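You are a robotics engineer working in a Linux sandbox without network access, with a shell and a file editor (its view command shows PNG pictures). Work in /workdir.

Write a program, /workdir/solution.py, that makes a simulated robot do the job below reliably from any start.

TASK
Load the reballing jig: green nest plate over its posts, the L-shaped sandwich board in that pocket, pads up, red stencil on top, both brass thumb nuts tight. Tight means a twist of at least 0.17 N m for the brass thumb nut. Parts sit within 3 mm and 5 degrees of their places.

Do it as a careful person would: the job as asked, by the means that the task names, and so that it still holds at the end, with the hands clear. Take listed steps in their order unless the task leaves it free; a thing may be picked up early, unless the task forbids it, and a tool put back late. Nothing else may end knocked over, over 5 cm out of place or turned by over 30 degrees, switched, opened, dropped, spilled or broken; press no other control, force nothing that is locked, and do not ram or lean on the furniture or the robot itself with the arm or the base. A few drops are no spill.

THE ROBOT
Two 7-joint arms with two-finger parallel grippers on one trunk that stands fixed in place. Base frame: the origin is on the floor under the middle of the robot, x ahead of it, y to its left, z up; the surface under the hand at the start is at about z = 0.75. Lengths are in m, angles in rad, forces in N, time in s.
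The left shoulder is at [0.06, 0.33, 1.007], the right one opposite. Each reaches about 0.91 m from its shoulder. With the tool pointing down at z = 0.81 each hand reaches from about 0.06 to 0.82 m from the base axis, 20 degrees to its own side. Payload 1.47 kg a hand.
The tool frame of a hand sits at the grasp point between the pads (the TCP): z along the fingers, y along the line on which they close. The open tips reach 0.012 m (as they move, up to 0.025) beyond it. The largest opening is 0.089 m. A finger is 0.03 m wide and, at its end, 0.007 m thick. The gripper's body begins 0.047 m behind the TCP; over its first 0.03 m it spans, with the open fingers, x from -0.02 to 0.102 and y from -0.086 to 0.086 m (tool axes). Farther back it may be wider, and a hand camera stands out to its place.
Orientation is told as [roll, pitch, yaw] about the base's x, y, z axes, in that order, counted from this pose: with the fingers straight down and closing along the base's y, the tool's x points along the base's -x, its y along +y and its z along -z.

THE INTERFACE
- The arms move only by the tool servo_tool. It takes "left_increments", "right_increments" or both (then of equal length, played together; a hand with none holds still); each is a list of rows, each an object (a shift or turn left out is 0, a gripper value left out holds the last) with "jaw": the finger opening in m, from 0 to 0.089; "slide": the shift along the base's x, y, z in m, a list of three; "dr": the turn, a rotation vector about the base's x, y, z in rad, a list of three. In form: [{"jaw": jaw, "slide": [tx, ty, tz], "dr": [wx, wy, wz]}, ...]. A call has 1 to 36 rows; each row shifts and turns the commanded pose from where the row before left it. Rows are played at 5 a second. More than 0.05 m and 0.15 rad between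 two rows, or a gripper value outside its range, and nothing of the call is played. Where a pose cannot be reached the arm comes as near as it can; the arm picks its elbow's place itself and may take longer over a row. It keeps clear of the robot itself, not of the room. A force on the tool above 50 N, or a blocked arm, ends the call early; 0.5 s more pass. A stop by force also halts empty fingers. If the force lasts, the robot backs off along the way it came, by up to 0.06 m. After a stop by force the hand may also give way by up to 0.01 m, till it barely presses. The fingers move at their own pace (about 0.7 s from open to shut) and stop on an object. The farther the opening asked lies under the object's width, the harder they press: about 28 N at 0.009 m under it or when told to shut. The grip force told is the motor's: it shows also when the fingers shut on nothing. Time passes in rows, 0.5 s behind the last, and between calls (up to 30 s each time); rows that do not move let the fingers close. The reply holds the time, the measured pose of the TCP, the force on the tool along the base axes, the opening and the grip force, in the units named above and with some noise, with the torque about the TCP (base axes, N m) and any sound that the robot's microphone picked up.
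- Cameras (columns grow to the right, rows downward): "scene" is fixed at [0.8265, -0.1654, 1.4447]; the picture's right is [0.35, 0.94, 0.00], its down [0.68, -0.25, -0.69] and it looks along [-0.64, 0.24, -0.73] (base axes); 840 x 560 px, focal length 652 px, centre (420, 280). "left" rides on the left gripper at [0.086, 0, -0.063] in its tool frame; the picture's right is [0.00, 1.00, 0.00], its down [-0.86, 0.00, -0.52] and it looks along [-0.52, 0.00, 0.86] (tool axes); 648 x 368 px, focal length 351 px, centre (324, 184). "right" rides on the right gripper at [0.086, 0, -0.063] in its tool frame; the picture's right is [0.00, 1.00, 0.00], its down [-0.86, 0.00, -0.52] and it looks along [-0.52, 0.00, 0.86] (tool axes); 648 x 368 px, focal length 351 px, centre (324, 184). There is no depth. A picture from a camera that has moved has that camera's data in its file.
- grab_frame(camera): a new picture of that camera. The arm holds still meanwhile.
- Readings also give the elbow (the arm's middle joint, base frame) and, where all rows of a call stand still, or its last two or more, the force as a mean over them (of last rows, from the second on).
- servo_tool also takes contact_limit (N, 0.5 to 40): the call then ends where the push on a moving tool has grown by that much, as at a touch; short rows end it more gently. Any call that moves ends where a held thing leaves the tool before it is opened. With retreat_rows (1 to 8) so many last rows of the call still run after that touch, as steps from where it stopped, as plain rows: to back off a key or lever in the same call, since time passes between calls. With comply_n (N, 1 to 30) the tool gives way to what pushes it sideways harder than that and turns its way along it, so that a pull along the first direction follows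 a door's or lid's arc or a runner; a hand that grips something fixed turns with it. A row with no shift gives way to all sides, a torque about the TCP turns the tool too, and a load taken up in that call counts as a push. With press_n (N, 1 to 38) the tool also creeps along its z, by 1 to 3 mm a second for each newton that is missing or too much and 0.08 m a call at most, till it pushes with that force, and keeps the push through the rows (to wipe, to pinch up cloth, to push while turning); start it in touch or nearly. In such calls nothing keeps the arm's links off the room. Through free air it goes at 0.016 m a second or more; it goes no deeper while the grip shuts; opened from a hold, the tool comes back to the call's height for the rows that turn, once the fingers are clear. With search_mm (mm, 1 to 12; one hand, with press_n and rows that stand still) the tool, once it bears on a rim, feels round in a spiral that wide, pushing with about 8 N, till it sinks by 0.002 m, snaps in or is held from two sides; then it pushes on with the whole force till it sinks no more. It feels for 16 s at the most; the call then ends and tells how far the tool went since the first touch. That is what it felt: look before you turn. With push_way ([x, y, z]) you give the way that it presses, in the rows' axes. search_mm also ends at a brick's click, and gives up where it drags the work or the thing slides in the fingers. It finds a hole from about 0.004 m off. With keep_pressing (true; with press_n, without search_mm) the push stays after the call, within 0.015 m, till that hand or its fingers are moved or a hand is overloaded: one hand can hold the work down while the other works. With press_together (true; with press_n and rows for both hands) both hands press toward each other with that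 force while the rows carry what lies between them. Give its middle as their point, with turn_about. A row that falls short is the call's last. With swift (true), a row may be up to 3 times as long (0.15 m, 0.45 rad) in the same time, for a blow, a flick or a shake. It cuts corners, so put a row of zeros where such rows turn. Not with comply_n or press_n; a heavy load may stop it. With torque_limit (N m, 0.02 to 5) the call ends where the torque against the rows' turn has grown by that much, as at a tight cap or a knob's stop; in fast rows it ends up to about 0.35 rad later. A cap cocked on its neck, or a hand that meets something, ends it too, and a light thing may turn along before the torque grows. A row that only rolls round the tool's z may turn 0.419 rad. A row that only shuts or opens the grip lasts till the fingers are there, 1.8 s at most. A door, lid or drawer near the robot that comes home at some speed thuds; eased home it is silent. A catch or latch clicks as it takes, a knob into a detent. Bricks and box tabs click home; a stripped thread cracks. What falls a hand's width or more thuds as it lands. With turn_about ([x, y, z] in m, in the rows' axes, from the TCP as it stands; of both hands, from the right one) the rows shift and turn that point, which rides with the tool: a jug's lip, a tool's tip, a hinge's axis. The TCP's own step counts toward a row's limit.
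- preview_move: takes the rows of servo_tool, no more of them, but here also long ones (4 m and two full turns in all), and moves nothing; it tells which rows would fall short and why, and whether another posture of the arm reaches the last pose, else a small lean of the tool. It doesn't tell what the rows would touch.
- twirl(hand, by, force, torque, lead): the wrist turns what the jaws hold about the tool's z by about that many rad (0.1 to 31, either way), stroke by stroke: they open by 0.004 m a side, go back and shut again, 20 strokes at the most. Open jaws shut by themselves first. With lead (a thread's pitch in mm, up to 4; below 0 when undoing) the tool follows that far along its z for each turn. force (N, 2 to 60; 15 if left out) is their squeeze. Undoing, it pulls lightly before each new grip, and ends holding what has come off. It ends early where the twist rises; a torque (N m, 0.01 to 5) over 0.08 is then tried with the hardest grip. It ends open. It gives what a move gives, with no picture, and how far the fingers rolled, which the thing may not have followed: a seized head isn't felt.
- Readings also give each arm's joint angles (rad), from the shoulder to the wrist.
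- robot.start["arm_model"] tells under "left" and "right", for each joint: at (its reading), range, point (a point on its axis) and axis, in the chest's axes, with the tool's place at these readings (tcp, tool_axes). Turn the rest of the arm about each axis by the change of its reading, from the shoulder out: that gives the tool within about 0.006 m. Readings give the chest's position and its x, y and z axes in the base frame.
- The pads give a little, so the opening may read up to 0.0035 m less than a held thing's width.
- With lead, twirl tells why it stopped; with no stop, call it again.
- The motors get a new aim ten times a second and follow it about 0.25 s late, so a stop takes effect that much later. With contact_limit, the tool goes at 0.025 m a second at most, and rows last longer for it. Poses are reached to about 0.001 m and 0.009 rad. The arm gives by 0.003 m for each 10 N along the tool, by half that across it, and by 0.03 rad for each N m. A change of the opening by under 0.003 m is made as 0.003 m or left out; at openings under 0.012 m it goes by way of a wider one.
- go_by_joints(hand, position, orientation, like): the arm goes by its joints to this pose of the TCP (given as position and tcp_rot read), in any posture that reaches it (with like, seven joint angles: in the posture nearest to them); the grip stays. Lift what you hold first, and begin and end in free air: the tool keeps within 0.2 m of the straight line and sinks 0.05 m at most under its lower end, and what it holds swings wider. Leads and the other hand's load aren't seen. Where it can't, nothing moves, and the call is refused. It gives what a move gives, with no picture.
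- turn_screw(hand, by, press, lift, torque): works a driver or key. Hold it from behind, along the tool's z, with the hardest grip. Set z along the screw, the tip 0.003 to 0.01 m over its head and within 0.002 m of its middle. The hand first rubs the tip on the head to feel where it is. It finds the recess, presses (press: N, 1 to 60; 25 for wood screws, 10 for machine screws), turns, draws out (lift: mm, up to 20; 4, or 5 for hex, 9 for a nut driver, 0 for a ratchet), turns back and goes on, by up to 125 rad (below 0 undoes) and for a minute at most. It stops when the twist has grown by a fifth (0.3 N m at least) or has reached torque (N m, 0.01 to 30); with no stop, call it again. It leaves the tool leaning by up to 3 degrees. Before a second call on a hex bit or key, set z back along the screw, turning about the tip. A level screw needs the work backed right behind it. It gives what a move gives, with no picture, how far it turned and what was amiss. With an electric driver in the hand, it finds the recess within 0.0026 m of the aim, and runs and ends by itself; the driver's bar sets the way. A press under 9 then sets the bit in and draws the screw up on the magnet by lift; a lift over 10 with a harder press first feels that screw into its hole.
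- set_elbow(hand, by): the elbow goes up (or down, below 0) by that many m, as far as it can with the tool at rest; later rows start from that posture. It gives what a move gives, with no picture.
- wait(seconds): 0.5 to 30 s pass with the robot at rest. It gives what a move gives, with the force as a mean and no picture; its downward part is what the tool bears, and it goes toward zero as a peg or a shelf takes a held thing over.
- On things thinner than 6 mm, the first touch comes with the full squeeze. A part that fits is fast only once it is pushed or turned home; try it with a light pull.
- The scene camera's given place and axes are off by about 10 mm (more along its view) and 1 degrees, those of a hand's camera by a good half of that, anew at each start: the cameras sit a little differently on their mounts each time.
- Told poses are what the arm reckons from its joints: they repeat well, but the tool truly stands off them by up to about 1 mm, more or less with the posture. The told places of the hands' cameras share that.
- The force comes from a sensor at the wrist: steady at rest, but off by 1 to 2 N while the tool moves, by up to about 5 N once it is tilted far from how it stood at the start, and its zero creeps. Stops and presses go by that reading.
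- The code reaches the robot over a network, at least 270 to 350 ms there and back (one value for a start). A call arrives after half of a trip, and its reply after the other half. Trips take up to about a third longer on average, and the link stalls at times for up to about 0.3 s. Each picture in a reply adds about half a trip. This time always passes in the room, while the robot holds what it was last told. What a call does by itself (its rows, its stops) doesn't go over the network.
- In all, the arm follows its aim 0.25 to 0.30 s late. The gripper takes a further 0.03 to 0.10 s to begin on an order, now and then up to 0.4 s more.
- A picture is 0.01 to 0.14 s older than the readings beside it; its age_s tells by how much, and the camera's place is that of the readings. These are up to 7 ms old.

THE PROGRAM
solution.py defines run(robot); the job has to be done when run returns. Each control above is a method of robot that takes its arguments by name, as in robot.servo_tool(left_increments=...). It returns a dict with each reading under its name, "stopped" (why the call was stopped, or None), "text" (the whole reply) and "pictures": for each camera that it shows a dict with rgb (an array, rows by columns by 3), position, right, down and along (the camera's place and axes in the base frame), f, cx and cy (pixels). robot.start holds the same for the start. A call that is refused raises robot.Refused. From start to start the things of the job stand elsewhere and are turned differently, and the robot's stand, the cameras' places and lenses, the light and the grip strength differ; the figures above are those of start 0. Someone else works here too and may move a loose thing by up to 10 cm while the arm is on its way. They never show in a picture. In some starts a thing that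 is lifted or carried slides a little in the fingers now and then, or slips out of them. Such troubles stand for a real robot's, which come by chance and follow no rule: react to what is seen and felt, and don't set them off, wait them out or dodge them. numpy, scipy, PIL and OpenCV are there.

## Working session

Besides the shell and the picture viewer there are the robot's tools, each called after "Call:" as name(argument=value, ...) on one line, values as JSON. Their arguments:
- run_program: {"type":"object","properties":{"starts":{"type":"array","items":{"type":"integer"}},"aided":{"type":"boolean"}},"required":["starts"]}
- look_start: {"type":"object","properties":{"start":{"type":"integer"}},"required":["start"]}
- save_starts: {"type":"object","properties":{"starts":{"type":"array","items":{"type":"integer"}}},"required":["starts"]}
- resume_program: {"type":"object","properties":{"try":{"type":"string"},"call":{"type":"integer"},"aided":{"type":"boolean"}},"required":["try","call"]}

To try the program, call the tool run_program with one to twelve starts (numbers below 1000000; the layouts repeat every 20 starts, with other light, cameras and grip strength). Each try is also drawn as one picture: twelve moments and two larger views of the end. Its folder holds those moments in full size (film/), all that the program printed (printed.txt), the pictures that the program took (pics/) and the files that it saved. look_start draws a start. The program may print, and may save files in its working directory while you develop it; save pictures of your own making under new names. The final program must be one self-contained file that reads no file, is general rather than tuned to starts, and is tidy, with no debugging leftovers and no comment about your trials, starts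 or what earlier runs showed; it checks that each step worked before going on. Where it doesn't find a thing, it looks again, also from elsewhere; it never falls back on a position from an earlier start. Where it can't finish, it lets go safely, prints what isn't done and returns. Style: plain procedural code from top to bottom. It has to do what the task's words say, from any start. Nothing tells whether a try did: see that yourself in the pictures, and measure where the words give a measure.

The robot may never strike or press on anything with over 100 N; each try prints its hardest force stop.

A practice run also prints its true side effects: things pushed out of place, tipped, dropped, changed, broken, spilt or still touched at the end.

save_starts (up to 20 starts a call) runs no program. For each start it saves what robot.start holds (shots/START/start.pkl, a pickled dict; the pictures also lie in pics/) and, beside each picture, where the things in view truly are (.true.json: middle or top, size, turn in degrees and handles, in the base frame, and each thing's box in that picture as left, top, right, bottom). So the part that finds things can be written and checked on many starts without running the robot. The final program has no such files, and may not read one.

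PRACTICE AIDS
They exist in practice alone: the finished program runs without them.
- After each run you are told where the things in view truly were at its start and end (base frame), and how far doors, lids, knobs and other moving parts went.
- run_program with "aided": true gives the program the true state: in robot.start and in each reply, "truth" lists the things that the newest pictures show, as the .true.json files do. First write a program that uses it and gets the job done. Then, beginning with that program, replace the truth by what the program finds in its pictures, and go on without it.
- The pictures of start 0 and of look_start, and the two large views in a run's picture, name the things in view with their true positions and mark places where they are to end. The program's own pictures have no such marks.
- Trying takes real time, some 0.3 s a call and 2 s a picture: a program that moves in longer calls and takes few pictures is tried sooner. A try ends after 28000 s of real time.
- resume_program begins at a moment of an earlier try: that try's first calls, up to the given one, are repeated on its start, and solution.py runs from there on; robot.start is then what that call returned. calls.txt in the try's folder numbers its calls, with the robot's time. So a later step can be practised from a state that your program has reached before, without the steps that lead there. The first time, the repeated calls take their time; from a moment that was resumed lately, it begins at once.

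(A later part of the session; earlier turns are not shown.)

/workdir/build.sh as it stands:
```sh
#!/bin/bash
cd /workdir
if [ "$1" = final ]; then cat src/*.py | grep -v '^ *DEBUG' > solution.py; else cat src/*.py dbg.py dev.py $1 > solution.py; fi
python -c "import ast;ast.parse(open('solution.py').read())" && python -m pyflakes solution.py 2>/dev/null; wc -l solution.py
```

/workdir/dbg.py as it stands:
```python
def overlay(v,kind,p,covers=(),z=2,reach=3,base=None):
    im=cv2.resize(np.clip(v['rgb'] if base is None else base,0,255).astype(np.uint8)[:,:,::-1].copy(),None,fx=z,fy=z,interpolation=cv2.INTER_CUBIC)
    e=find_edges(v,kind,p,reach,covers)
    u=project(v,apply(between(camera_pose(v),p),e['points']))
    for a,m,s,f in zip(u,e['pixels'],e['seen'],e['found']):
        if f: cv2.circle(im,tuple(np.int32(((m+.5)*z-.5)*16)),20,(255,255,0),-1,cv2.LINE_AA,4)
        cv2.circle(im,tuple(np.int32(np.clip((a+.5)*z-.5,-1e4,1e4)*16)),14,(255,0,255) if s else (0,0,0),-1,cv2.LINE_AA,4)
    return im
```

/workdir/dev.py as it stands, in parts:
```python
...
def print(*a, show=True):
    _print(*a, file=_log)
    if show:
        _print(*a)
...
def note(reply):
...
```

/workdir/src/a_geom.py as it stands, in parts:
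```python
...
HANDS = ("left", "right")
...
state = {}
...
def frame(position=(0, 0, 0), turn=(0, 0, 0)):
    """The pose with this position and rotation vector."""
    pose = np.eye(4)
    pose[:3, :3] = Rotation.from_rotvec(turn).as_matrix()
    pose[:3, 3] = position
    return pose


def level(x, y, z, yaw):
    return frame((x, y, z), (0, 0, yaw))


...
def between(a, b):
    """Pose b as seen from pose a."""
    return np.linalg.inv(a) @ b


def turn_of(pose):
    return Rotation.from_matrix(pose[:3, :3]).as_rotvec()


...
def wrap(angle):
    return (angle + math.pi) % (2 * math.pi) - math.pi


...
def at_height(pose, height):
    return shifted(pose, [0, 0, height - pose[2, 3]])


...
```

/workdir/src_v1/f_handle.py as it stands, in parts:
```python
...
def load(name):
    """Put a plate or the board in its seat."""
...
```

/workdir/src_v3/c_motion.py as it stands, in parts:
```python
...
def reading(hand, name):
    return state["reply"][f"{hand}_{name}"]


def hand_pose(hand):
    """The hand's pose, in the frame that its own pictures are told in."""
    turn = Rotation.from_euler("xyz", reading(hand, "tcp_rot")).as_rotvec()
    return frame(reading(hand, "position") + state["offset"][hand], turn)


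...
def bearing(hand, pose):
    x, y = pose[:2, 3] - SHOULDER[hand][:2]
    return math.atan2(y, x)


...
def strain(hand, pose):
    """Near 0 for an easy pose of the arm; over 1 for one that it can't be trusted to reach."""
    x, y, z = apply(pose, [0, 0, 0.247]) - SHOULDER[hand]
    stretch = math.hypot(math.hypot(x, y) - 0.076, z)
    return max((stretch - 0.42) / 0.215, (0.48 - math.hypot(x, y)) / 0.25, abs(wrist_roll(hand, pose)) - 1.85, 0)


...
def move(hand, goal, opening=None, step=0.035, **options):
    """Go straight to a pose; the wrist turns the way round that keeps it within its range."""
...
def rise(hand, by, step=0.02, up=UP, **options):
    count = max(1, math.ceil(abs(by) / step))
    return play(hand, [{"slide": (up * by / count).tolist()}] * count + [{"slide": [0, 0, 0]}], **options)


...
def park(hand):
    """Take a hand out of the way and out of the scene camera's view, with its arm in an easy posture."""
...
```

Call:
resume_program(try="021_start1000", call=68)

```text
start 1000: the program ran to its end; ended at 152 s after 2 calls; force stops 0; side effects: none; picture: runs/022_start1000/film.png
truly, at the start (base frame, m): green nest plate middle [0.326, 0.09, 0.755], turned -95.0 degrees; sandwich board middle [0.456, -0.174, 0.752], turned -45.0 degrees; red stencil middle [0.296, -0.083, 0.754], turned -177.0 degrees; brass thumb nut middle [0.257, 0.042, 0.757], turned -71.0 degrees; brass thumb nut middle [0.425, 0.125, 0.757], turned 32.0 degrees; drinking glass middle [0.512, 0.305, 0.793], turned 90.0 degrees; battery charger plug middle [0.58, 0.39, 0.806], turned 0.0 degrees; battery charger cord middle [0.655, 0.293, 0.759]; board brush middle [0.54, -0.178, 0.753], turned 121.0 degrees; polishing cloth middle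 [0.564, 0.056, 0.75], its own corners [[0.649, 0.016, 0.751], [0.603, 0.136, 0.75], [0.482, 0.096, 0.751], [0.528, -0.024, 0.75]], 100% lying open; spare battery middle [0.695, 0.225, 0.752], turned 86.0 degrees; reballing jig middle [0.415, 0.02, 0.774], turned -90.0 degrees; press weight middle [0.615, -0.24, 0.776], turned 66.0 degrees; spare battery middle [0.7, 0.145, 0.752], turned 93.0 degrees; steel parts dish middle [0.615, -0.065, 0.758], turned 90.0 degrees; old phone screen middle [0.56, -0.385, 0.751], turned 90.0 degrees
truly, at the end (base frame, m): green nest plate middle [0.326, 0.09, 0.755], turned -95.0 degrees; sandwich board middle [0.456, -0.174, 0.752], turned -45.0 degrees; red stencil middle [0.296, -0.083, 0.754], turned -177.0 degrees; brass thumb nut middle [0.257, 0.042, 0.757], turned -71.0 degrees; brass thumb nut middle [0.413, 0.154, 0.757], turned 148.0 degrees; reballing jig middle [0.415, 0.02, 0.774], turned -90.0 degrees; drinking glass middle [0.512, 0.305, 0.793], turned 90.0 degrees; polishing cloth middle [0.564, 0.056, 0.75], its own corners [[0.649, 0.016, 0.751], [0.603, 0.136, 0.75], [0.482, 0.096, 0.751], [0.528, -0.024, 0.75]], 100% lying open; battery charger cord middle [0.655, 0.293, 0.759]; board brush middle [0.54, -0.178, 0.753], turned 121.0 degrees; old phone screen middle [0.56, -0.385, 0.751], turned 90.0 degrees
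[2.602, -1.405, -1.346, 2.192, 1.834, -1.653, -3.063] [0.3331, 0.433, 1.067]
[]
left hand would fall short: row 1 (row 1: joint 6, 7 at its end (1 is at the shoulder); short by 0.048 m and 0.489 rad; another posture of the arm reaches the last pose)
time: 151.9
left_position: [0.3779, 0.1625, 0.8689]
left_tcp_rot: [-0.003, 0.002, 1.538]
left_contact_force: [0.0, -0.8, -0.2]
left_moment: [0.13, 0.0, 0.0]
left_grip_width: 0.0889
left_grasp_force: 0.0
left_joint angles: [2.602, -1.405, -1.346, 2.192, 1.834, -1.653, -3.063]
left_elbow: [0.3331, 0.433, 1.067]
left hand out of reach, approached as far as the arm can: row 1 (row 1: joint 6, 7 at its end (1 is at the shoulder); short by 0.012 m and 0.122 rad)
right_position: [0.3299, -0.4201, 1.0799]
right_tcp_rot: [0.0, 0.002, 2.822]
right_contact_force: [-0.3, -0.1, -0.1]
right_moment: [0.02, -0.04, 0.0]
right_grip_width: 0.0889
right_grasp_force: 0.1
right_joint angles: [-0.312, -0.661, -0.005, 2.293, -0.003, 1.508, 0.002]
right_elbow: [-0.0721, -0.2879, 1.27]
left joints allow a turn about the tool's z of: [0.0, -6.283]
chest position: [-0.0001, 0.0001, 1.0072]
chest axes: [[1.0, 0.0, 0.0], [0.0, 1.0, 0.0], [0.0, 0.0, 1.0]]
```

```bash
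cd /workdir; cat > h2.py <<'EOF'


def run(robot):
    state.update({"robot": robot, "reply": robot.start, "things": {"jig": level(.415,.02,.75,1.57)}, "holding": None, "parked": {"right"}, "offset": {h: np.zeros(3) for h in HANDS}})
    h = "left"
    print(reading(h, "joint angles"), reading(h, "elbow"))
    rise(h, 0.1)
    print(reading(h, "joint angles"), reading(h, "elbow"), [k for k in state["reply"]])
    for place in ([0.33, 0.42, 1.08], [0.45, 0.3, 1.0], [0.5, 0.33, 1.1], [0.42, 0.2, 1.05]):
      for like in (True, False):
        heading = bearing(h, frame(place))
        try:
            k = {"like": [-heading, -0.3, 0, 2.3, 0, 1.1, 0]} if like else {}
            note(robot.go_by_joints(hand=h, position=place, orientation=[0, 0, wrap(heading + math.pi)], **k))
            print("ok", place, like, reading(h, "joint angles"), reading(h, "elbow"), state["reply"]["time"])
        except robot.Refused as e:
            print("refused", place, like, e)
EOF
./build.sh h2.py; python - <<'EOF'
import pickle,numpy as np
s=pickle.load(open('/workdir/shots/0/start.pkl','rb'))
m=s['arm_model']['left']
print(m)
EOF
grep -n "keeps its" -B6 runs/021_start*/debug.txt | cut -c1-200 | head -40
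```

```text
1583 solution.py
{'at': [0.66846, -0.34872, -0.26843, 2.13419, -0.0932, 1.34495, -2.70509], 'range': [[-3.05433, 3.05433], [-2.02458, 2.05949], [-3.05433, 3.05433], [-0.05236, 3.15905], [-3.05433, 3.05433], [-1.65806, 3.10669], [-3.05433, 3.05433]], 'point': [[0.06, 0.33, 0.0], [0.06, 0.33, 0.0], [-0.0186, 0.392, 0.2754], [0.0274, 0.3735, 0.2927], [0.3487, 0.2317, 0.2913], [0.3487, 0.2317, 0.2913], [0.4176, 0.1995, 0.1944]], 'axis': [[0.0, 0.0, -1.0], [0.6197, 0.7848, 0.0], [0.2681, -0.2117, -0.9398], [0.4018, 0.9112, -0.0906], [-0.8834, 0.4118, 0.2235], [0.4225, 0.9064, 0.0], [-0.0004, 0.0002, 1.0]], 'slides': [False, False, False, False, False, False, False], 'tcp': [0.4176, 0.1995, 0.0446], 'tool_axes': [[-1.0, -0.0003, -0.0004], [-0.0003, 1.0, -0.0002], [0.0004, -0.0002, -1.0]]}
runs/021_start1000/debug.txt-251-   . 478.0 mount>travel>move r [382.6 171.8 858.8] rot [ 0.    1.08 -2.15] F [ 0.2  0.9 -1.8] w 0.0235 g 24 
runs/021_start1000/debug.txt-252-   . 479.3 mount>set_opening r [382.5 172.1 858.7] rot [ 0.    1.08 -2.14] F [ 0.1  1.  -1.3] w 0.0299 g 0  heard: thud
runs/021_start1000/debug.txt-253-   . 480.3 mount>set_opening r [382.5 172.1 858.6] rot [ 0.    1.08 -2.14] F [ 0.3  0.8 -1.2] w 0.0299 g 0 
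runs/021_start1000/debug.txt-254-The nut 1 has slipped out of the fingers.
runs/021_start1000/debug.txt-255-   . 482.4 mount>lost>rise r [382.4 171.9 900.2] rot [ 0.    1.08 -2.14] F [ 0.2  0.9 -1.4] w 0.0299 g 0 
runs/021_start1000/debug.txt-256-   . 487.0 examine>travel>park>move r [ 329.7 -420.4 1080. ] rot [-0.    0.    2.82] F [-0.2  0.2 -0.2] w 0.0299 g 0 
runs/021_start1000/debug.txt:257:The right arm keeps its posture.
--
runs/021_start1000/debug.txt-401-      TRUE [0.42, -0.107, 0.762] yaw 130.0 tilt 90 [0.747, 0.777]
runs/021_start1000/debug.txt-402-      tilt 87 middle [ 420.1 -107.5  762.7]
runs/021_start1000/debug.txt-403-fell 87
runs/021_start1000/debug.txt-404-Stopped: test over
runs/021_start1000/debug.txt-405-   . 761.6 park>rise r [ 390.7 -142.5  900.2] rot [-0.   -0.    2.38] F [ 0.4  0.4 -0.4] w 0.0884 g 0 
runs/021_start1000/debug.txt-406-   . 764.7 park>move r [ 328.  -419.9 1080.4] rot [0.   0.   2.82] F [ 0.4  0.5 -0.2] w 0.0884 g 0 
runs/021_start1000/debug.txt:407:The right arm keeps its posture.
--
runs/021_start1011/debug.txt-139-   . 304.7 mount>travel>move r [448.5  34.3 855.4] rot [ 0.    0.94 -2.38] F [ 0.3  0.1 -0.3] w 0.0237 g 26 
runs/021_start1011/debug.txt-140-   . 306.0 mount>set_opening r [448.2  35.2 855.9] rot [ 0.    0.94 -2.39] F [0.2 0.1 0.3] w 0.0296 g 0  heard: thud
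runs/021_start1011/debug.txt-141-   . 307.1 mount>set_opening r [448.2  35.  855.7] rot [ 0.    0.94 -2.39] F [ 0.4 -0.2  0.3] w 0.0296 g 0 
runs/021_start1011/debug.txt-142-The nut 1 has slipped out of the fingers.
runs/021_start1011/debug.txt-143-   . 309.2 mount>lost>rise r [447.9  34.6 900.1] rot [ 0.    0.94 -2.39] F [0.3 0.2 0.1] w 0.0296 g 0 
runs/021_start1011/debug.txt-144-   . 313.5 examine>travel>park>move r [ 329.4 -421.  1080.5] rot [-0.    0.    2.82] F [0.2 0.3 0. ] w 0.0296 g 0 
runs/021_start1011/debug.txt:145:The right arm keeps its posture.
--
runs/021_start1011/debug.txt-181-      tilt 5 middle [475.9  19.3 757.6]
runs/021_start1011/debug.txt-182-[376] #21 examined nut left [434.2 106.2 750. ] [-0.87 -0.62 -0.12] share 0.91 | [-18.7  70.4   0. ] [-0.87 -0.62 -0.12]
runs/021_start1011/debug.txt-183-      tilt 1 middle [434.1 106.3 757. ]
runs/021_start1011/debug.txt-184-fell 0
runs/021_start1011/debug.txt-185-   . 383.3 locate>travel>park>rise l [448.4  28.9 883.7] rot [-0.01  0.    1.75] F [ 0.  -0.5 -0.3] w 0.0884 g 0 
runs/021_start1011/debug.txt-186-   . 387.2 locate>travel>park>move l [ 328.9  419.9 1079.5] rot [-0.    0.   -2.82] F [ 0.  -0.4 -0.2] w 0.0884 g 0 
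runs/021_start1011/debug.txt:187:The left arm keeps its posture.
--
runs/021_start1011/debug.txt-201-      tilt 2 middle [475.8  18.9 757.2]
runs/021_start1011/debug.txt-202-[418] #25 examined nut left [434.3 106.2 749.8] [-0.58 -1.02 -0.21] share 0.92 | [-41.4  86.3  -0.2] [-0.58 -1.02 -0.21]
runs/021_start1011/debug.txt-203-      tilt 1 middle [434.1 106.3 756.8]
runs/021_start1011/debug.txt-204-[418] grip right {'place': (-0.0, 0.0, np.float64(2.356194490192345), 0.024), 'side': 3.141592653589793, 'lean': 0, 'play': 0.012, 'margin': 0.004}
runs/021_start1011/debug.txt-205-   . 425.5 grasp>travel>park>rise l [474.5  13.5 884. ] rot [-0.    0.    1.89] F [-0.2 -0.2 -0.4] w 0.0884 g 0 
runs/021_start1011/debug.txt-206-   . 429.4 grasp>travel>park>move l [ 328.5  419.4 1078.4] rot [ 0.    0.   -2.81] F [ 0.  -0.4 -0.1] w 0.0884 g 0 
runs/021_start1011/debug.txt:207:The left arm keeps its posture.
--
```

Call:
resume_program(try="021_start1000", call=68)

```text
start 1000: the program ran to its end; ended at 168 s after 9 calls; force stops 0; side effects: none; picture: runs/023_start1000/film.png
truly, at the start (base frame, m): green nest plate middle [0.326, 0.09, 0.755], turned -95.0 degrees; sandwich board middle [0.456, -0.174, 0.752], turned -45.0 degrees; red stencil middle [0.296, -0.083, 0.754], turned -177.0 degrees; brass thumb nut middle [0.257, 0.042, 0.757], turned -71.0 degrees; brass thumb nut middle [0.425, 0.125, 0.757], turned 32.0 degrees; drinking glass middle [0.512, 0.305, 0.793], turned 90.0 degrees; battery charger plug middle [0.58, 0.39, 0.806], turned 0.0 degrees; battery charger cord middle [0.655, 0.293, 0.759]; board brush middle [0.54, -0.178, 0.753], turned 121.0 degrees; polishing cloth middle [0.564, 0.056, 0.75], its own corners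 [[0.649, 0.016, 0.751], [0.603, 0.136, 0.75], [0.482, 0.096, 0.751], [0.528, -0.024, 0.75]], 100% lying open; spare battery middle [0.695, 0.225, 0.752], turned 86.0 degrees; reballing jig middle [0.415, 0.02, 0.774], turned -90.0 degrees; press weight middle [0.615, -0.24, 0.776], turned 66.0 degrees; spare battery middle [0.7, 0.145, 0.752], turned 93.0 degrees; steel parts dish middle [0.615, -0.065, 0.758], turned 90.0 degrees; old phone screen middle [0.56, -0.385, 0.751], turned 90.0 degrees
truly, at the end (base frame, m): green nest plate middle [0.326, 0.09, 0.755], turned -95.0 degrees; sandwich board middle [0.456, -0.174, 0.752], turned -45.0 degrees; red stencil middle [0.296, -0.083, 0.754], turned -177.0 degrees; brass thumb nut middle [0.257, 0.042, 0.757], turned -71.0 degrees; brass thumb nut middle [0.413, 0.154, 0.757], turned 148.0 degrees; drinking glass middle [0.512, 0.305, 0.793], turned 90.0 degrees; reballing jig middle [0.415, 0.02, 0.774], turned -90.0 degrees; polishing cloth middle [0.564, 0.056, 0.75], its own corners [[0.649, 0.016, 0.751], [0.603, 0.136, 0.75], [0.482, 0.096, 0.751], [0.528, -0.024, 0.75]], 100% lying open; battery charger cord middle [0.655, 0.293, 0.759]; old phone screen middle [0.56, -0.385, 0.751], turned 90.0 degrees
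[2.602, -1.405, -1.346, 2.192, 1.834, -1.653, -3.063] [0.3329, 0.433, 1.0669]
[2.602, -1.356, -1.314, 2.176, 1.883, -1.653, -3.058] [0.3291, 0.4319, 1.083] ['stopped', 'text', 'time', 'left_position', 'left_tcp_rot', 'left_contact_force', 'left_moment', 'left_grip_width', 'left_grasp_force', 'left_joint angles', 'left_elbow', 'left hand out of reach, approached as far as the arm can', 'right_position', 'right_tcp_rot', 'right_contact_force', 'right_moment', 'right_grip_width', 'right_grasp_force', 'right_joint angles', 'right_elbow', "left joints allow a turn about the tool's z of", 'chest position', 'chest axes', 'pictures']
ok [0.33, 0.42, 1.08] True [-0.311, -0.658, -0.007, 2.29, -0.003, 1.51, 0.009] [-0.0711, 0.288, 1.271] 157.1
ok [0.33, 0.42, 1.08] False [-0.311, -0.658, -0.007, 2.292, -0.005, 1.51, 0.007] [-0.0711, 0.288, 1.271] 158.2
ok [0.45, 0.3, 1.0] True [0.077, -0.283, 0.002, 2.238, -0.003, 1.187, 0.005] [0.029, 0.332, 1.3029] 159.8
ok [0.45, 0.3, 1.0] False [0.075, -0.284, 0.002, 2.239, -0.002, 1.185, 0.005] [0.028, 0.3317, 1.3031] 160.9
ok [0.5, 0.33, 1.1] True [0.038, -0.12, -0.035, 1.792, -0.005, 1.475, 0.005] [0.0769, 0.3308, 1.304] 162.5
ok [0.5, 0.33, 1.1] False [0.038, -0.122, -0.035, 1.794, -0.005, 1.473, 0.005] [0.0759, 0.3311, 1.3039] 163.5
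ok [0.42, 0.2, 1.05] True [0.347, -0.326, -0.002, 2.133, -0.002, 1.333, 0.0] [0.0181, 0.345, 1.3008] 165.8
ok [0.42, 0.2, 1.05] False [0.347, -0.33, -0.002, 2.136, -0.002, 1.333, 0.002] [0.017, 0.3461, 1.3009] 167.6
```

```bash
cd /workdir; cat > h2.py <<'EOF'


def run(robot):
    state.update({"robot": robot, "reply": robot.start, "things": {"jig": level(.415,.02,.75,1.57)}, "holding": None, "parked": set(), "offset": {h: np.zeros(3) for h in HANDS}})
    h = "left"
    park("right")
    for x, y in ((0.3, 0.1), (0.3, -0.1), (0.42, 0.15), (0.45, -0.1)):
        for turn in (0.9, 1.5, -0.9, -1.5):
            state["parked"].discard(h); park(h); state["parked"].discard(h)
            p = level(x, y, 0.86, 0)
            p = level(x, y, 0.86, bearing(h, p) + math.pi + turn)
            move(h, p)
            g = p @ frame(turn=(0, 1.0, 0))
            move(h, g); g = at_height(g, 0.82); r = move(h, g)
            e = between(g, hand_pose(h))
            a = (reading(h, "joint angles"), reading(h, "elbow"), "err %.3f %.2f" % (np.linalg.norm(e[:3, 3]), np.linalg.norm(turn_of(e))), "strain %.2f" % strain(h, g))
            rise(h, 0.04); move(h, p)
            print(x, y, turn, *a, "back", np.round(reading(h, "joint angles"), 1))
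EOF
./build.sh h2.py
```

```text
1584 solution.py
```

Call:
resume_program(try="021_start1000", call=1)

```text
start 1000: the program ran to its end; ended at 323 s after 129 calls; force stops 0; side effects: none; picture: runs/024_start1000/film.png
truly, at the start (base frame, m): green nest plate middle [0.326, 0.09, 0.755], turned -95.0 degrees; sandwich board middle [0.456, -0.174, 0.752], turned -45.0 degrees; red stencil middle [0.296, -0.083, 0.754], turned -177.0 degrees; brass thumb nut middle [0.257, 0.042, 0.757], turned -71.0 degrees; brass thumb nut middle [0.425, 0.125, 0.757], turned 32.0 degrees; drinking glass middle [0.512, 0.305, 0.793], turned 90.0 degrees; battery charger plug middle [0.58, 0.39, 0.806], turned 0.0 degrees; battery charger cord middle [0.655, 0.293, 0.759]; board brush middle [0.54, -0.178, 0.753], turned 121.0 degrees; polishing cloth middle [0.564, 0.056, 0.75], its own corners [[0.649, 0.016, 0.751], [0.603, 0.136, 0.75], [0.482, 0.096, 0.751], [0.528, -0.024, 0.75]], 100% lying open; spare battery middle [0.695, 0.225, 0.752], turned 86.0 degrees; reballing jig middle [0.415, 0.02, 0.774], turned -90.0 degrees; press weight middle [0.615, -0.24, 0.776], turned 66.0 degrees; spare battery middle [0.7, 0.145, 0.752], turned 93.0 degrees; steel parts dish middle [0.615, -0.065, 0.758], turned 90.0 degrees; old phone screen middle [0.56, -0.385, 0.751], turned 90.0 degrees
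truly, at the end (base frame, m): green nest plate middle [0.326, 0.09, 0.755], turned -95.0 degrees; sandwich board middle [0.456, -0.174, 0.752], turned -45.0 degrees; red stencil middle [0.296, -0.083, 0.754], turned -177.0 degrees; brass thumb nut middle [0.257, 0.042, 0.757], turned -71.0 degrees; brass thumb nut middle [0.425, 0.125, 0.757], turned 32.0 degrees; board brush middle [0.54, -0.178, 0.753], turned 121.0 degrees; reballing jig middle [0.415, 0.02, 0.774], turned -90.0 degrees; steel parts dish middle [0.615, -0.065, 0.758], turned 90.0 degrees; polishing cloth middle [0.564, 0.056, 0.75], its own corners [[0.649, 0.016, 0.751], [0.603, 0.136, 0.75], [0.482, 0.096, 0.751], [0.528, -0.024, 0.75]], 100% lying open; old phone screen middle [0.56, -0.385, 0.751], turned 90.0 degrees; spare battery middle [0.7, 0.145, 0.752], turned 93.0 degrees; precision screwdriver middle [0.83, -0.053, 0.757], turned -99.0 degrees; drinking glass middle [0.512, 0.305, 0.793], turned 90.0 degrees; spare battery middle [0.695, 0.225, 0.752], turned 86.0 degrees; glue tube middle [0.849, -0.238, 0.766], turned -9.0 degrees
98, 0.951, 2.834, -1.456, 0.916, 2.704] [0.048, 0.289, 1.3021] err 0.000 0.01 strain 0.88 back [ 0.9 -0.3 -0.1  2.7 -0.   0.8  0.9]
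0.3 0.1 1.5 [-0.475, -0.84, 1.824, 2.55, -0.11, 0.843, 2.068] [-0.1188, 0.1809, 1.1929] err 0.001 0.00 strain 0.40 back [ 0.1 -0.4  0.7  2.7  0.3  0.8  1.2]
0.3 0.1 -0.9 [0.874, -0.073, -0.628, 2.833, 1.466, 0.951, -2.702] [0.097, 0.3339, 1.3019] err 0.001 0.00 strain 0.88 back [ 0.5 -0.3  0.3  2.7  0.1  0.8 -1. ]
0.3 0.1 -1.5 [0.606, 0.222, -0.374, 2.464, 0.97, 1.307, -2.742] [0.1631, 0.2819, 1.282] err 0.000 0.00 strain 0.40 back [ 0.6 -0.3  0.1  2.7  0.1  0.8 -1.5]
0.3 -0.1 0.9 [0.679, 0.391, 0.723, 2.351, -1.7, 1.129, 2.525] [0.154, 0.21, 1.2629] err 0.001 0.00 strain 0.33 back [ 0.2  0.3  1.   2.1 -0.4  0.9  1.2]
0.3 -0.1 1.5 [0.696, 0.48, 0.766, 1.981, -1.087, 1.391, 2.44] [0.1659, 0.1941, 1.2501] err 0.041 0.22 strain 0.13 back [ 0.1  0.4  1.   2.1 -0.4  0.9  1.8]
0.3 -0.1 -0.9 [-0.122, 0.483, 0.939, 2.358, 1.382, 0.565, -2.515] [0.2279, 0.3081, 1.2519] err 0.001 0.00 strain 0.33 back [ 0.5  0.3  0.6  2.1 -0.2  0.8 -0.8]
0.3 -0.1 -1.5 [0.11, 0.658, 0.656, 1.976, 0.658, 1.059, -2.302] [0.2669, 0.2749, 1.2131] err 0.001 0.01 strain 0.13 back [ 0.6  0.2  0.5  2.1 -0.2  0.8 -1.4]
0.42 0.15 0.9 [-0.801, -0.876, 1.688, 2.719, -0.764, 0.18, 2.204] [-0.0622, 0.1291, 1.19] err 0.001 0.00 strain 0.65 back [-0.1 -0.1  0.6  2.4  0.1  0.8  0.9]
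0.42 0.15 1.5 [0.11, 0.524, 0.864, 2.225, -1.197, 1.562, 2.751] [0.2311, 0.2709, 1.244] err 0.001 0.01 strain 0.16 back [-0.4 -0.1  0.8  2.4  0.1  0.8  1.4]
0.42 0.15 -0.9 [0.258, 0.103, -0.188, 2.632, 1.574, 0.96, -2.648] [0.1412, 0.319, 1.293] err 0.001 0.00 strain 0.65 back [ 0.2 -0.1  0.2  2.4  0.   0.8 -0.9]
0.42 0.15 -1.5 [0.119, 0.349, -0.105, 2.257, 0.991, 1.281, -2.637] [0.209, 0.318, 1.264] err 0.001 0.00 strain 0.16 back [ 0.4 -0.1  0.1  2.4  0.   0.8 -1.5]
0.45 -0.1 0.9 [0.798, 0.524, 0.323, 2.04, -1.634, 1.009, 2.398] [0.1811, 0.183, 1.2359] err 0.001 0.01 strain 0.00 back [ 0.3  0.6  0.7  1.7 -0.4  1.   1.2]
0.45 -0.1 1.5 [0.894, 0.819, 0.372, 1.545, -1.201, 1.517, 2.414] [0.2002, 0.125, 1.1721] err 0.001 0.01 strain 0.51 back [ 0.2  0.6  0.7  1.7 -0.5  1.   1.8]
0.45 -0.1 -0.9 [-0.456, 1.044, 1.176, 2.164, 0.337, 0.185, -1.742] [0.318, 0.4021, 1.1369] err 0.000 0.01 strain 0.00 back [ 0.4  0.5  0.5  1.7 -0.3  1.  -0.7]
0.45 -0.1 -1.5 [-0.065, 0.937, 0.768, 1.627, 0.426, 1.056, -2.059] [0.3201, 0.3098, 1.1501] err 0.001 0.01 strain 0.51 back [ 0.5  0.5  0.4  1.7 -0.3  1.  -1.3]
```

```bash
cd /workdir; cat lib.py t20.py; for s in 1000 1007 1008 1011; do echo == $s; grep -E "examined|TRUE|tilt|^fell|^now|grip |didn" runs/021_start$s/debug.txt | awk '/examined/{l=$0; getline; t=$0; if (t ~ /TRUE/) {getline; t=t " " $0}; if (l ~ /share (0\.[6-9]|1\.)/) print substr(l,1,95), t; next} {print substr($0,1,150)}' | sed 's/  */ /g' | cut -c1-230 | head -44; done
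```

```text
import pickle,glob
for f in sorted(glob.glob('src/*.py')): exec(open(f).read())
exec(open('dbg.py').read())
np.set_printoptions(precision=4,suppress=True,linewidth=200)
state['camera error']={c:np.eye(4) for c in ['scene','left','right']}
def DEBUG(*a): pass
def P(pose): return "%s %s" % (np.round(pose[:3, 3] * 1000, 1), np.round(np.degrees(turn_of(pose)), 2))
def views(n,s='*'):
    V=pickle.load(open(glob.glob('runs/%03d_start%s'%(n,s))[0]+'/views.pkl','rb'))
    for v in V:
        v['rgb']=np.float32(v['rgb']); v['layers']={}
        state['camera error'][v['camera']]=v['error']
    return V
def crop(v,pose,half,z=5,img=None):
    u=project(v,apply(between(camera_pose(v),pose),[[0,0,0.003]]))[0]
    M=np.array([[z,0,half*z-(u[0]+.5)*z+z/2],[0,z,half*z-(u[1]+.5)*z+z/2]])
    im=np.clip(v['rgb'] if img is None else np.repeat(img[...,None],3,2),0,255).astype(np.uint8)[:,:,::-1]
    return cv2.warpAffine(np.ascontiguousarray(im),M,(2*half*z,2*half*z),flags=cv2.INTER_CUBIC),M
def mark(im,M,v,kind,p,covers=()):
    e=find_edges(v,kind,p,3,covers)
    u=project(v,apply(between(camera_pose(v),p),e['points']))
    for a,m,s,f in zip(u,e['pixels'],e['seen'],e['found']):
        if f: cv2.circle(im,tuple(np.int32((M@[*m,1])*16)),28,(255,255,0),-1,cv2.LINE_AA,4)
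        cv2.circle(im,tuple(np.int32((M@[*a,1])*16)),20,(255,0,255) if s else (0,0,0),-1,cv2.LINE_AA,4)
    return im
import sys,time
exec(open('lib.py').read())
state['pads']=None
def test(run,start,times,kind):
    V=views(run,start)
    vs=[v for v in V if round(v['time']) in times and v['camera']!='scene']
    t=time.time()
    for p,s in detect_askew(vs,kind): print(start,[round(v['time']) for v in vs],P(p),'tilt %.0f'%np.degrees(tilt_of(p)),np.round(apply(p,[0,0,.007])*1e3,1),round(s,2),'%.1fs'%(time.time()-t))
test(20,1003,(670,676,709),'nut')
test(20,1003,(1677,1681),'nut')
test(20,1004,(953,956),'nut')
test(20,1004,(1326,1333,1344),'nut')
test(20,1001,(559,590,602),'nut')
test(20,1004,(168,171),'nest')
test(20,1001,(411,414),'stencil')
== 1000
[98] grip left {'place': (0.0, 0.0, np.float64(0.7853981633974483), 0.024), 'side': 0, 'lean': 0, 'play': 0.012, 'margin': 0.004}
[142] #6 examined nut left [414.1 153.6 749.9] [-0.3 -1.44 0.09] share 0.92 | [ 31.3 -17.6 - tilt 1 middle [413.9 153.6 756.9]
fell 0
[150] grip left {'place': (0.0, 0.0, np.float64(1.0471975511965976), 0.024), 'side': 0, 'lean': 0, 'play': 0.012, 'margin': 0.004}
The fingers didn't get hold of the nut 1.
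[194] #11 examined nut left [414.1 152.9 750.4] [-3.66 -1.44 -0.42] share 0.92 | [ 0.1 -0.6 0. tilt 4 middle [413.9 153.3 757.4]
now 0
[202] grip left {'place': (0.0, 0.0, np.float64(0.5235987755982988), 0.024), 'side': 0, 'lean': 0, 'play': 0.012, 'margin': 0.004}
The fingers didn't get hold of the nut 1.
[242] #16 examined nut left [413. 153.2 750. ] [-1.82 3.36 -0.02] share 0.94 | [-1.1 -0.3 -0. tilt 4 middle [413.4 153.4 756.9]
now 0
[250] grip left {'place': (0.0, 0.0, np.float64(1.5707963267948966), 0.024), 'side': 0, 'lean': 0, 'play': 0.012, 'margin': 0.004}
[293] #21 examined nut left [414.7 162.4 749.8] [0.93 2.12 0.43] share 0.90 | [ 29.8 -15.3 -0. tilt 2 middle [414.9 162.3 756.8]
fell 0
[301] grip left {'place': (0.0, 0.0, np.float64(1.5707963267948966), 0.024), 'side': 0, 'lean': 0, 'play': 0.012, 'margin': 0.004}
The fingers didn't get hold of the nut 1.
[335] #25 examined nut left [414.7 161.8 750.5] [-2.4 2.42 0.18] share 0.91 | [-0.8 -0.4 0. tilt 3 middle [415. 162.1 757.5]
now 0
[341] grip left {'place': (0.0025000000000000005, 0.004330127018922193, np.float64(1.0471975511965976), 0.024), 'side': 0, 'lean': 0, 'play': 0.012, '
The fingers didn't get hold of the nut 1.
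[381] #28 examined nut left [415. 161.6 750.4] [-2.96 -1.7 -0.16] share 0.92 | [-0.3 -0.6 0. tilt 3 middle [414.8 162. 757.3]
now 0
[387] grip left {'place': (0.004330127018922193, 0.0024999999999999996, np.float64(0.5235987755982988), 0.024), 'side': 0, 'lean': 0, 'play': 0.012, '
The fingers didn't get hold of the nut 1.
[427] #31 examined nut left [414.7 162. 750.1] [-0.97 -0.44 -0.13] share 0.94 | [ 0. -0.1 0. tilt 1 middle [414.6 162.1 757.1]
now 0
[452] grip right {'place': (0.0, 0.0, np.float64(0.0), 0.024), 'side': 0, 'lean': 0, 'play': 0.012, 'margin': 0.004}
[500] #35 examined nut left [253.3 35.2 755.1] [-40.51 30.48 -0.36] share 0.61 | [-129.4 -13 TRUE [0.257, 0.042, 0.757] yaw -71.0 tilt 0 [0.75, 0.764] tilt 51 middle [256.5 39.5 759.5]
[500] #36 examined nut left [395.6 190.6 762.2] [ 69.05 -59.07 7.05] share 0.92 | [13. 19. TRUE [0.391, 0.185, 0.762] yaw 144.0 tilt 90 [0.745, 0.779] tilt 91 middle [391.5 185. 762.1]
[500] #37 examined nut left [262.4 45.1 766. ] [100.87 -80.8 -10.6 ] share 0.61 | [-120.3 -12 TRUE [0.257, 0.042, 0.757] yaw -71.0 tilt 0 [0.75, 0.764] tilt 129 middle [258.3 41.5 761.7]
fell 91
[500] grip left {'place': (0.0, 0.0, np.float64(0.0), 0.024), 'side': 3.141592653589793, 'lean': -0.36, 'play': 0.012, 'margin': 0.004}
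 TRUE [0.391, 0.185, 0.762] yaw 144.0 tilt 90 [0.745, 0.779]
[564] #39 examined nut right [ 382.7 -135.3 750.8] [-3.47 0.94 0.51] share 1.00 | [-1.3 1. tilt 4 middle [ 382.8 -134.8 757.8]
now 0
[573] grip right {'place': (-0.0, 0.0, np.float64(2.356194490192345), 0.024), 'side': 3.141592653589793, 'lean': 0, 'play': 0.012, 'margin': 0.004}
The fingers didn't get hold of the nut 1.
[613] #42 examined nut right [ 382.2 -134.2 750.4] [ 2.21 2.1 -0.17] share 0.95 | [-0.7 0.7 tilt 3 middle [ 382.5 -134.4 757.4]
now 0
[622] grip right {'place': (-0.0, 0.0, np.float64(1.832595714594046), 0.024), 'side': 3.141592653589793, 'lean': 0, 'play': 0.012, 'margin': 0.004}
The fingers didn't get hold of the nut 1.
[658] #45 examined nut right [ 382.6 -134.3 750.6] [2. 0.19 0. ] share 0.96 | [-0.2 0.6 0 tilt 2 middle [ 382.6 -134.5 757.6]
now 0
[668] grip right {'place': (-0.0, 0.0, np.float64(2.8797932657906435), 0.024), 'side': 3.141592653589793, 'lean': 0, 'play': 0.012, 'margin': 0.004}
== 1007
[107] grip right {'place': (-0.0, 0.0, np.float64(2.356194490192345), 0.024), 'side': 3.141592653589793, 'lean': 0, 'play': 0.012, 'margin': 0.004}
[130] #5 examined nut right [ 480.5 -148.9 750.6] [-1.28 1.23 0.1 ] share 0.99 | [-0.7 -0. tilt 2 middle [ 480.6 -148.8 757.6]
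[130] #6 examined nut right [401. -97.5 750.4] [-2.67 -1.4 0.61] share 0.94 | [-80.2 51.4 tilt 3 middle [400.8 -97.2 757.3]
now 0
[142] grip right {'place': (-0.0, 0.0, np.float64(2.356194490192345), 0.024), 'side': 3.141592653589793, 'lean': 0, 'play': 0.012, 'margin': 0.004}
[183] #9 examined nut right [ 504.6 -128.5 751. ] [1.24 0.65 0.15] share 0.96 | [23.9 13.4 1. tilt 1 middle [ 504.7 -128.6 758. ]
[183] #10 examined nut right [401. -97.4 750.3] [-2.67 -1.28 0.6 ] share 0.93 | [-79.7 44.5 tilt 3 middle [400.8 -97.1 757.3]
fell 0
[195] grip right {'place': (-0.0, 0.0, np.float64(2.356194490192345), 0.024), 'side': 3.141592653589793, 'lean': 0, 'play': 0.012, 'margin': 0.004}
[240] #13 examined nut right [ 510.8 -114.5 750.7] [ 0.01 5.07 -0.52] share 0.94 | [27.4 14.7 tilt 5 middle [ 511.5 -114.5 757.7]
[240] #14 examined nut right [401. -97.5 750.2] [-1.8 -1.71 0.49] share 0.94 | [-82.5 31.7 tilt 2 middle [400.8 -97.3 757.2]
fell 0
[251] grip right {'place': (-0.0, 0.0, np.float64(2.356194490192345), 0.024), 'side': 3.141592653589793, 'lean': 0, 'play': 0.012, 'margin': 0.004}
[287] #17 examined nut right [ 506.5 -119.9 761.3] [ 73.72 -46.28 -14.54] share 0.92 | [-5.8 - TRUE [0.502, -0.126, 0.762] yaw -43.0 tilt 90 [0.745, 0.779] tilt 87 middle [ 501.9 -125.2 761.7]
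[287] #18 examined nut right [401.1 -97.3 749.8] [-0.83 -2.31 0.38] share 0.91 | [-111.2 16. tilt 2 middle [400.8 -97.2 756.8]
now 87
[287] grip left {'place': (0.0, 0.0, np.float64(0.0), 0.024), 'side': 3.141592653589793, 'lean': -0.36, 'play': 0.012, 'margin': 0.004}
 TRUE [0.502, -0.126, 0.762] yaw -43.0 tilt 90 [0.745, 0.779]
[361] #20 examined nut right [ 481.8 -117. 750.8] [1.16 2.23 0.02] share 0.96 | [-3.5 2.6 0 tilt 3 middle [ 482.1 -117.2 757.8]
[361] #21 examined nut right [401. -97.1 750.3] [-1.48 -1.12 0.37] share 0.95 | [-84.3 22.5 tilt 2 middle [400.9 -96.9 757.3]
now 0
[373] grip right {'place': (-0.0, 0.0, np.float64(2.356194490192345), 0.024), 'side': 3.141592653589793, 'lean': 0, 'play': 0.012, 'margin': 0.004}
[414] #24 examined nut right [ 510.7 -103.7 751. ] [-1.17 2.54 -0.51] share 0.97 | [25.8 13.5 tilt 3 middle [ 511. -103.5 758. ]
[414] #25 examined nut right [401.2 -97.2 750.5] [-1.37 -1.75 0.42] share 0.94 | [-83.6 20.1 tilt 2 middle [401. -97. 757.5]
fell 0
[426] grip right {'place': (-0.0, 0.0, np.float64(2.6179938779914944), 0.024), 'side': 3.141592653589793, 'lean': 0, 'play': 0.012, 'margin': 0.004}
[466] #28 examined nut right [507.7 -89.7 750.6] [-1.42 2.74 -0.56] share 0.95 | [24.6 13.5 0 tilt 3 middle [508. -89.6 757.6]
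[466] #29 examined nut right [401. -97.4 750. ] [-0.66 -1.97 0.32] share 0.93 | [-82.1 5.9 tilt 2 middle [400.7 -97.3 757. ]
fell 0
== 1008
[102] grip left {'place': (0.0, 0.0, np.float64(1.3089969389957472), 0.024), 'side': 0, 'lean': 0, 'play': 0.012, 'margin': 0.004}
[143] #5 examined nut left [452.9 84.1 750.5] [ 1.93 2.55 -0.08] share 0.94 | [ 24.5 -15.7 tilt 3 middle [453.2 83.9 757.5]
fell 0
[149] grip left {'place': (0.0, 0.0, np.float64(1.0471975511965976), 0.024), 'side': 0, 'lean': 0, 'play': 0.012, 'margin': 0.004}
[195] #8 examined nut left [455.7 74.2 750.4] [ 2.01 2.1 -0.14] share 0.98 | [ 23.4 -14.2 tilt 3 middle [455.9 74. 757.4]
fell 0
[201] grip left {'place': (0.0, 0.0, np.float64(1.0471975511965976), 0.024), 'side': 0, 'lean': 0, 'play': 0.012, 'margin': 0.004}
[224] #11 examined nut left [456. 74.2 750.7] [ 0.58 0.76 -0. ] share 0.97 | [0.2 0.3 0.7] tilt 1 middle [456.1 74.1 757.7]
now 0
[230] grip left {'place': (0.0, 0.0, np.float64(1.0471975511965976), 0.024), 'side': 0, 'lean': 0, 'play': 0.012, 'margin': 0.004}
[252] #14 examined nut left [455.9 74.1 750.6] [-0.06 -0.44 0.14] share 0.98 | [0. 0.2 0.6] tilt 0 middle [455.9 74.1 757.6]
now 0
[259] grip left {'place': (0.0, 0.0, np.float64(1.3089969389957472), 0.024), 'side': 0, 'lean': 0, 'play': 0.012, 'margin': 0.004}
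[300] #17 examined nut left [454.1 35.8 764.6] [-178.59 0. 1.02] share 0.85 | [ 22.5 - TRUE [0.455, 0.035, 0.757] yaw -32.0 tilt 180 [0.75, 0.764] tilt 178 middle [454. 36. 757.6]
[315] #19 examined nut left [456.1 37.3 747.6] [ 6.35 -12.57 -0. ] share 0.81 | [-0.1 -2.5 TRUE [0.455, 0.035, 0.757] yaw -32.0 tilt 180 [0.75, 0.764] tilt 14 middle [454.5 36.6 754.4]
fell 14
[315] grip right {'place': (0.0, 0.0, np.float64(1.5707963267948966), 0.024), 'side': 3.141592653589793, 'lean': 0, 'play': 0.012, 'margin': 0.004}
 TRUE [0.455, 0.035, 0.757] yaw -32.0 tilt 180 [0.75, 0.764]
[388] #22 examined nut right [361.9 30.2 764.5] [178.91 0. -1.37] share 0.95 | [-3.3 -0.7 TRUE [0.363, 0.03, 0.757] yaw 84.0 tilt 180 [0.75, 0.764] tilt 179 middle [361.8 30.1 757.5]
now 179
[388] grip left {'place': (0.007794228634059948, -0.004499999999999999, np.float64(2.6179938779914944), 0.024), 'side': 0, 'lean': -0.36, 'play': 0.01
 TRUE [0.363, 0.03, 0.757] yaw 84.0 tilt 180 [0.75, 0.764]
[456] #24 examined nut left [297.1 -77.8 751. ] [ 1.77 -2.04 -0.41] share 0.92 | [-11.8 15.2 tilt 3 middle [296.9 -78.1 758. ]
[456] #25 examined nut left [ 328.3 -152.7 750.8] [ 4.29 -1.77 0.57] share 0.95 | [ 19.3 -59. tilt 5 middle [ 328.1 -153.2 757.8]
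now 0
[466] grip left {'place': (-0.0, 0.0, np.float64(2.8797932657906435), 0.024), 'side': 0, 'lean': 0, 'play': 0.012, 'margin': 0.004}
[506] #28 examined nut left [ 328. -152.4 751. ] [ 6.13 -0.95 -1.17] share 0.92 | [ 23.8 -64. tilt 6 middle [ 327.8 -153.2 758. ]
[506] #29 examined nut left [ 320.5 -116.5 750.6] [ 4.34 2.32 -0.53] share 0.90 | [ 16.3 -28. tilt 5 middle [ 320.8 -117. 757.6]
fell 0
== 1011
[112] grip right {'place': (-0.0, 0.0, np.float64(2.356194490192345), 0.024), 'side': 3.141592653589793, 'lean': 0, 'play': 0.012, 'margin': 0.004}
[142] #5 examined nut left [434.4 67.2 750.2] [ 0.44 0.72 -0.15] share 0.92 | [0.7 0.7 0.2] [ tilt 1 middle [434.5 67.1 757.2]
[142] #6 examined nut left [433.8 106.5 749.9] [-0.05 1.28 0.26] share 0.97 | [ 0.2 40. -0.1 tilt 1 middle [434. 106.5 756.9]
now 0
[161] grip right {'place': (-0.0, 0.0, np.float64(1.832595714594046), 0.024), 'side': 3.141592653589793, 'lean': 0, 'play': 0.012, 'margin': 0.004}
[205] #9 examined nut left [427. 63.1 761.9] [ 40.59 -79.63 -3.19] share 0.97 | [-6.3 -3.1 1 TRUE [0.42, 0.059, 0.762] yaw -65.0 tilt 90 [0.746, 0.778] tilt 89 middle [420.6 60.2 762. ]
[205] #10 examined nut left [434. 106.4 750.1] [-0.74 0.58 -0. ] share 1.00 | [ 0.8 40.1 0. tilt 1 middle [434.1 106.5 757.1]
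now 89
[205] grip left {'place': (0.0, 0.0, np.float64(0.0), 0.024), 'side': 3.141592653589793, 'lean': -0.36, 'play': 0.012, 'margin': 0.004}
 TRUE [0.42, 0.059, 0.762] yaw -65.0 tilt 90 [0.746, 0.778]
[259] #12 examined nut left [449.2 36.1 750.1] [-0.38 0.94 -0. ] share 0.94 | [0.2 0.1 0.1] tilt 1 middle [449.3 36.2 757.1]
[259] #13 examined nut left [434.1 106.4 749.8] [-0.33 -0.48 -0.1 ] share 0.93 | [-14.8 70.3 tilt 1 middle [434.1 106.4 756.8]
now 0
[281] grip right {'place': (-0.0, 0.0, np.float64(2.356194490192345), 0.024), 'side': 3.141592653589793, 'lean': 0, 'play': 0.012, 'margin': 0.004}
[327] #16 examined nut left [470.7 55.5 750.3] [1.61 1.37 0.28] share 0.98 | [22.5 19.7 0.3] tilt 2 middle [470.8 55.3 757.3]
[327] #17 examined nut left [434.1 106.5 749.8] [-1.24 -0.45 -0.26] share 0.95 | [-14.1 70.7 tilt 1 middle [434. 106.7 756.8]
fell 0
[334] grip left {'place': (0.0, 0.0, np.float64(0.7853981633974483), 0.024), 'side': 0, 'lean': 0, 'play': 0.012, 'margin': 0.004}
[376] #20 examined nut left [475.7 19.9 750.6] [ 4.68 1.59 -0.66] share 0.92 | [ 22.8 -15.9 tilt 5 middle [475.9 19.3 757.6]
[376] #21 examined nut left [434.2 106.2 750. ] [-0.87 -0.62 -0.12] share 0.91 | [-18.7 70.4 tilt 1 middle [434.1 106.3 757. ]
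fell 0
[418] #24 examined nut left [475.7 19. 750.2] [ 0.98 1.14 -0.06] share 0.99 | [-0. -0.8 0. tilt 2 middle [475.8 18.9 757.2]
[418] #25 examined nut left [434.3 106.2 749.8] [-0.58 -1.02 -0.21] share 0.92 | [-41.4 86.3 tilt 1 middle [434.1 106.3 756.8]
[418] grip right {'place': (-0.0, 0.0, np.float64(2.356194490192345), 0.024), 'side': 3.141592653589793, 'lean': 0, 'play': 0.012, 'margin': 0.004}
[478] #27 examined nut left [433.6 106.8 749.4] [-1.39 0.37 0.21] share 0.92 | [-42.5 86.8 tilt 1 middle [433.6 107. 756.4]
[478] #28 examined nut left [510. 46.6 761.3] [-59.02 67.12 -5.72] share 0.81 | [33.9 26.5 TRUE [0.514, 0.049, 0.762] yaw 129.0 tilt 90 [0.75, 0.774] tilt 89 middle [515.6 50.9 761.4]
[494] #29 examined nut left [510.2 46. 762.3] [-60.5 67.07 -4.64] share 0.94 | [-0.4 -0.6 TRUE [0.514, 0.049, 0.762] yaw 129.0 tilt 90 [0.75, 0.774] tilt 90 middle [515.7 50.4 762.3]
[494] #30 examined nut left [434.4 106.1 750.1] [-1.16 -1.18 -0.24] share 0.95 | [ 11.6 93.4 - tilt 2 middle [434.2 106.2 757.1]
fell 90
[494] grip None None
[508] #31 examined nut left [434.1 106.4 749.8] [ 0.04 -0.89 -0.18] share 0.90 | [ 12.4 94.9 - tilt 1 middle [434. 106.4 756.8]
[508] #32 examined nut left [509.9 46. 761.7] [-45.9 78.63 12.3 ] share 0.81 | [ 0.3 0.2 TRUE [0.514, 0.049, 0.762] yaw 129.0 tilt 90 [0.75, 0.774] tilt 91 middle [515.4 50.3 761.6]
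now 91
[508] grip None None
[521] #33 examined nut left [434.1 106. 750. ] [-1.5 -0.42 0.31] share 0.89 | [ 12.5 94. - tilt 2 middle [434.1 106.2 757. ]
[521] #34 examined nut left [509.8 45.9 761.9] [-46.41 78.87 12.69] share 0.71 | [ 0.3 -0. TRUE [0.514, 0.049, 0.762] yaw 129.0 tilt 90 [0.75, 0.774] tilt 91 middle [515.3 50.2 761.7]
[521] #35 examined nut left [509.8 45.7 761.5] [-46.75 77.91 13.36] share 0.71 | [ 0.7 -0.2 TRUE [0.514, 0.049, 0.762] yaw 129.0 tilt 90 [0.75, 0.774] tilt 91 middle [515.2 50.1 761.4]
[521] #36 examined nut left [510. 46. 761.8] [-51.34 73.03 5.44] share 0.70 | [ 0.4 -0.1 TRUE [0.514, 0.049, 0.762] yaw 129.0 tilt 90 [0.75, 0.774] tilt 89 middle [515.5 50.3 761.9]
now 91
[521] grip None None
[537] #37 examined nut left [434. 106.2 749.7] [-1.57 -0.36 0. ] share 0.90 | [ 13. 94.4 - tilt 2 middle [434. 106.4 756.7]
[537] #38 examined nut left [510. 46. 762.] [-46.48 79.05 12.67] share 0.70 | [0.3 0. 0.2] TRUE [0.514, 0.049, 0.762] yaw 129.0 tilt 90 [0.75, 0.774] tilt 91 middle [515.4 50.4 761.8]
[537] #39 examined nut left [509.9 46.1 762.1] [-46.26 79.76 12.21] share 0.73 | [0.2 0.1 0. TRUE [0.514, 0.049, 0.762] yaw 129.0 tilt 90 [0.75, 0.774] tilt 92 middle [515.4 50.4 761.8]
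[537] #40 examined nut left [510. 46. 762.] [-46.4 79.07 12.6 ] share 0.72 | [0.3 0. 0.2] TRUE [0.514, 0.049, 0.762] yaw 129.0 tilt 90 [0.75, 0.774] tilt 91 middle [515.4 50.4 761.8]
```

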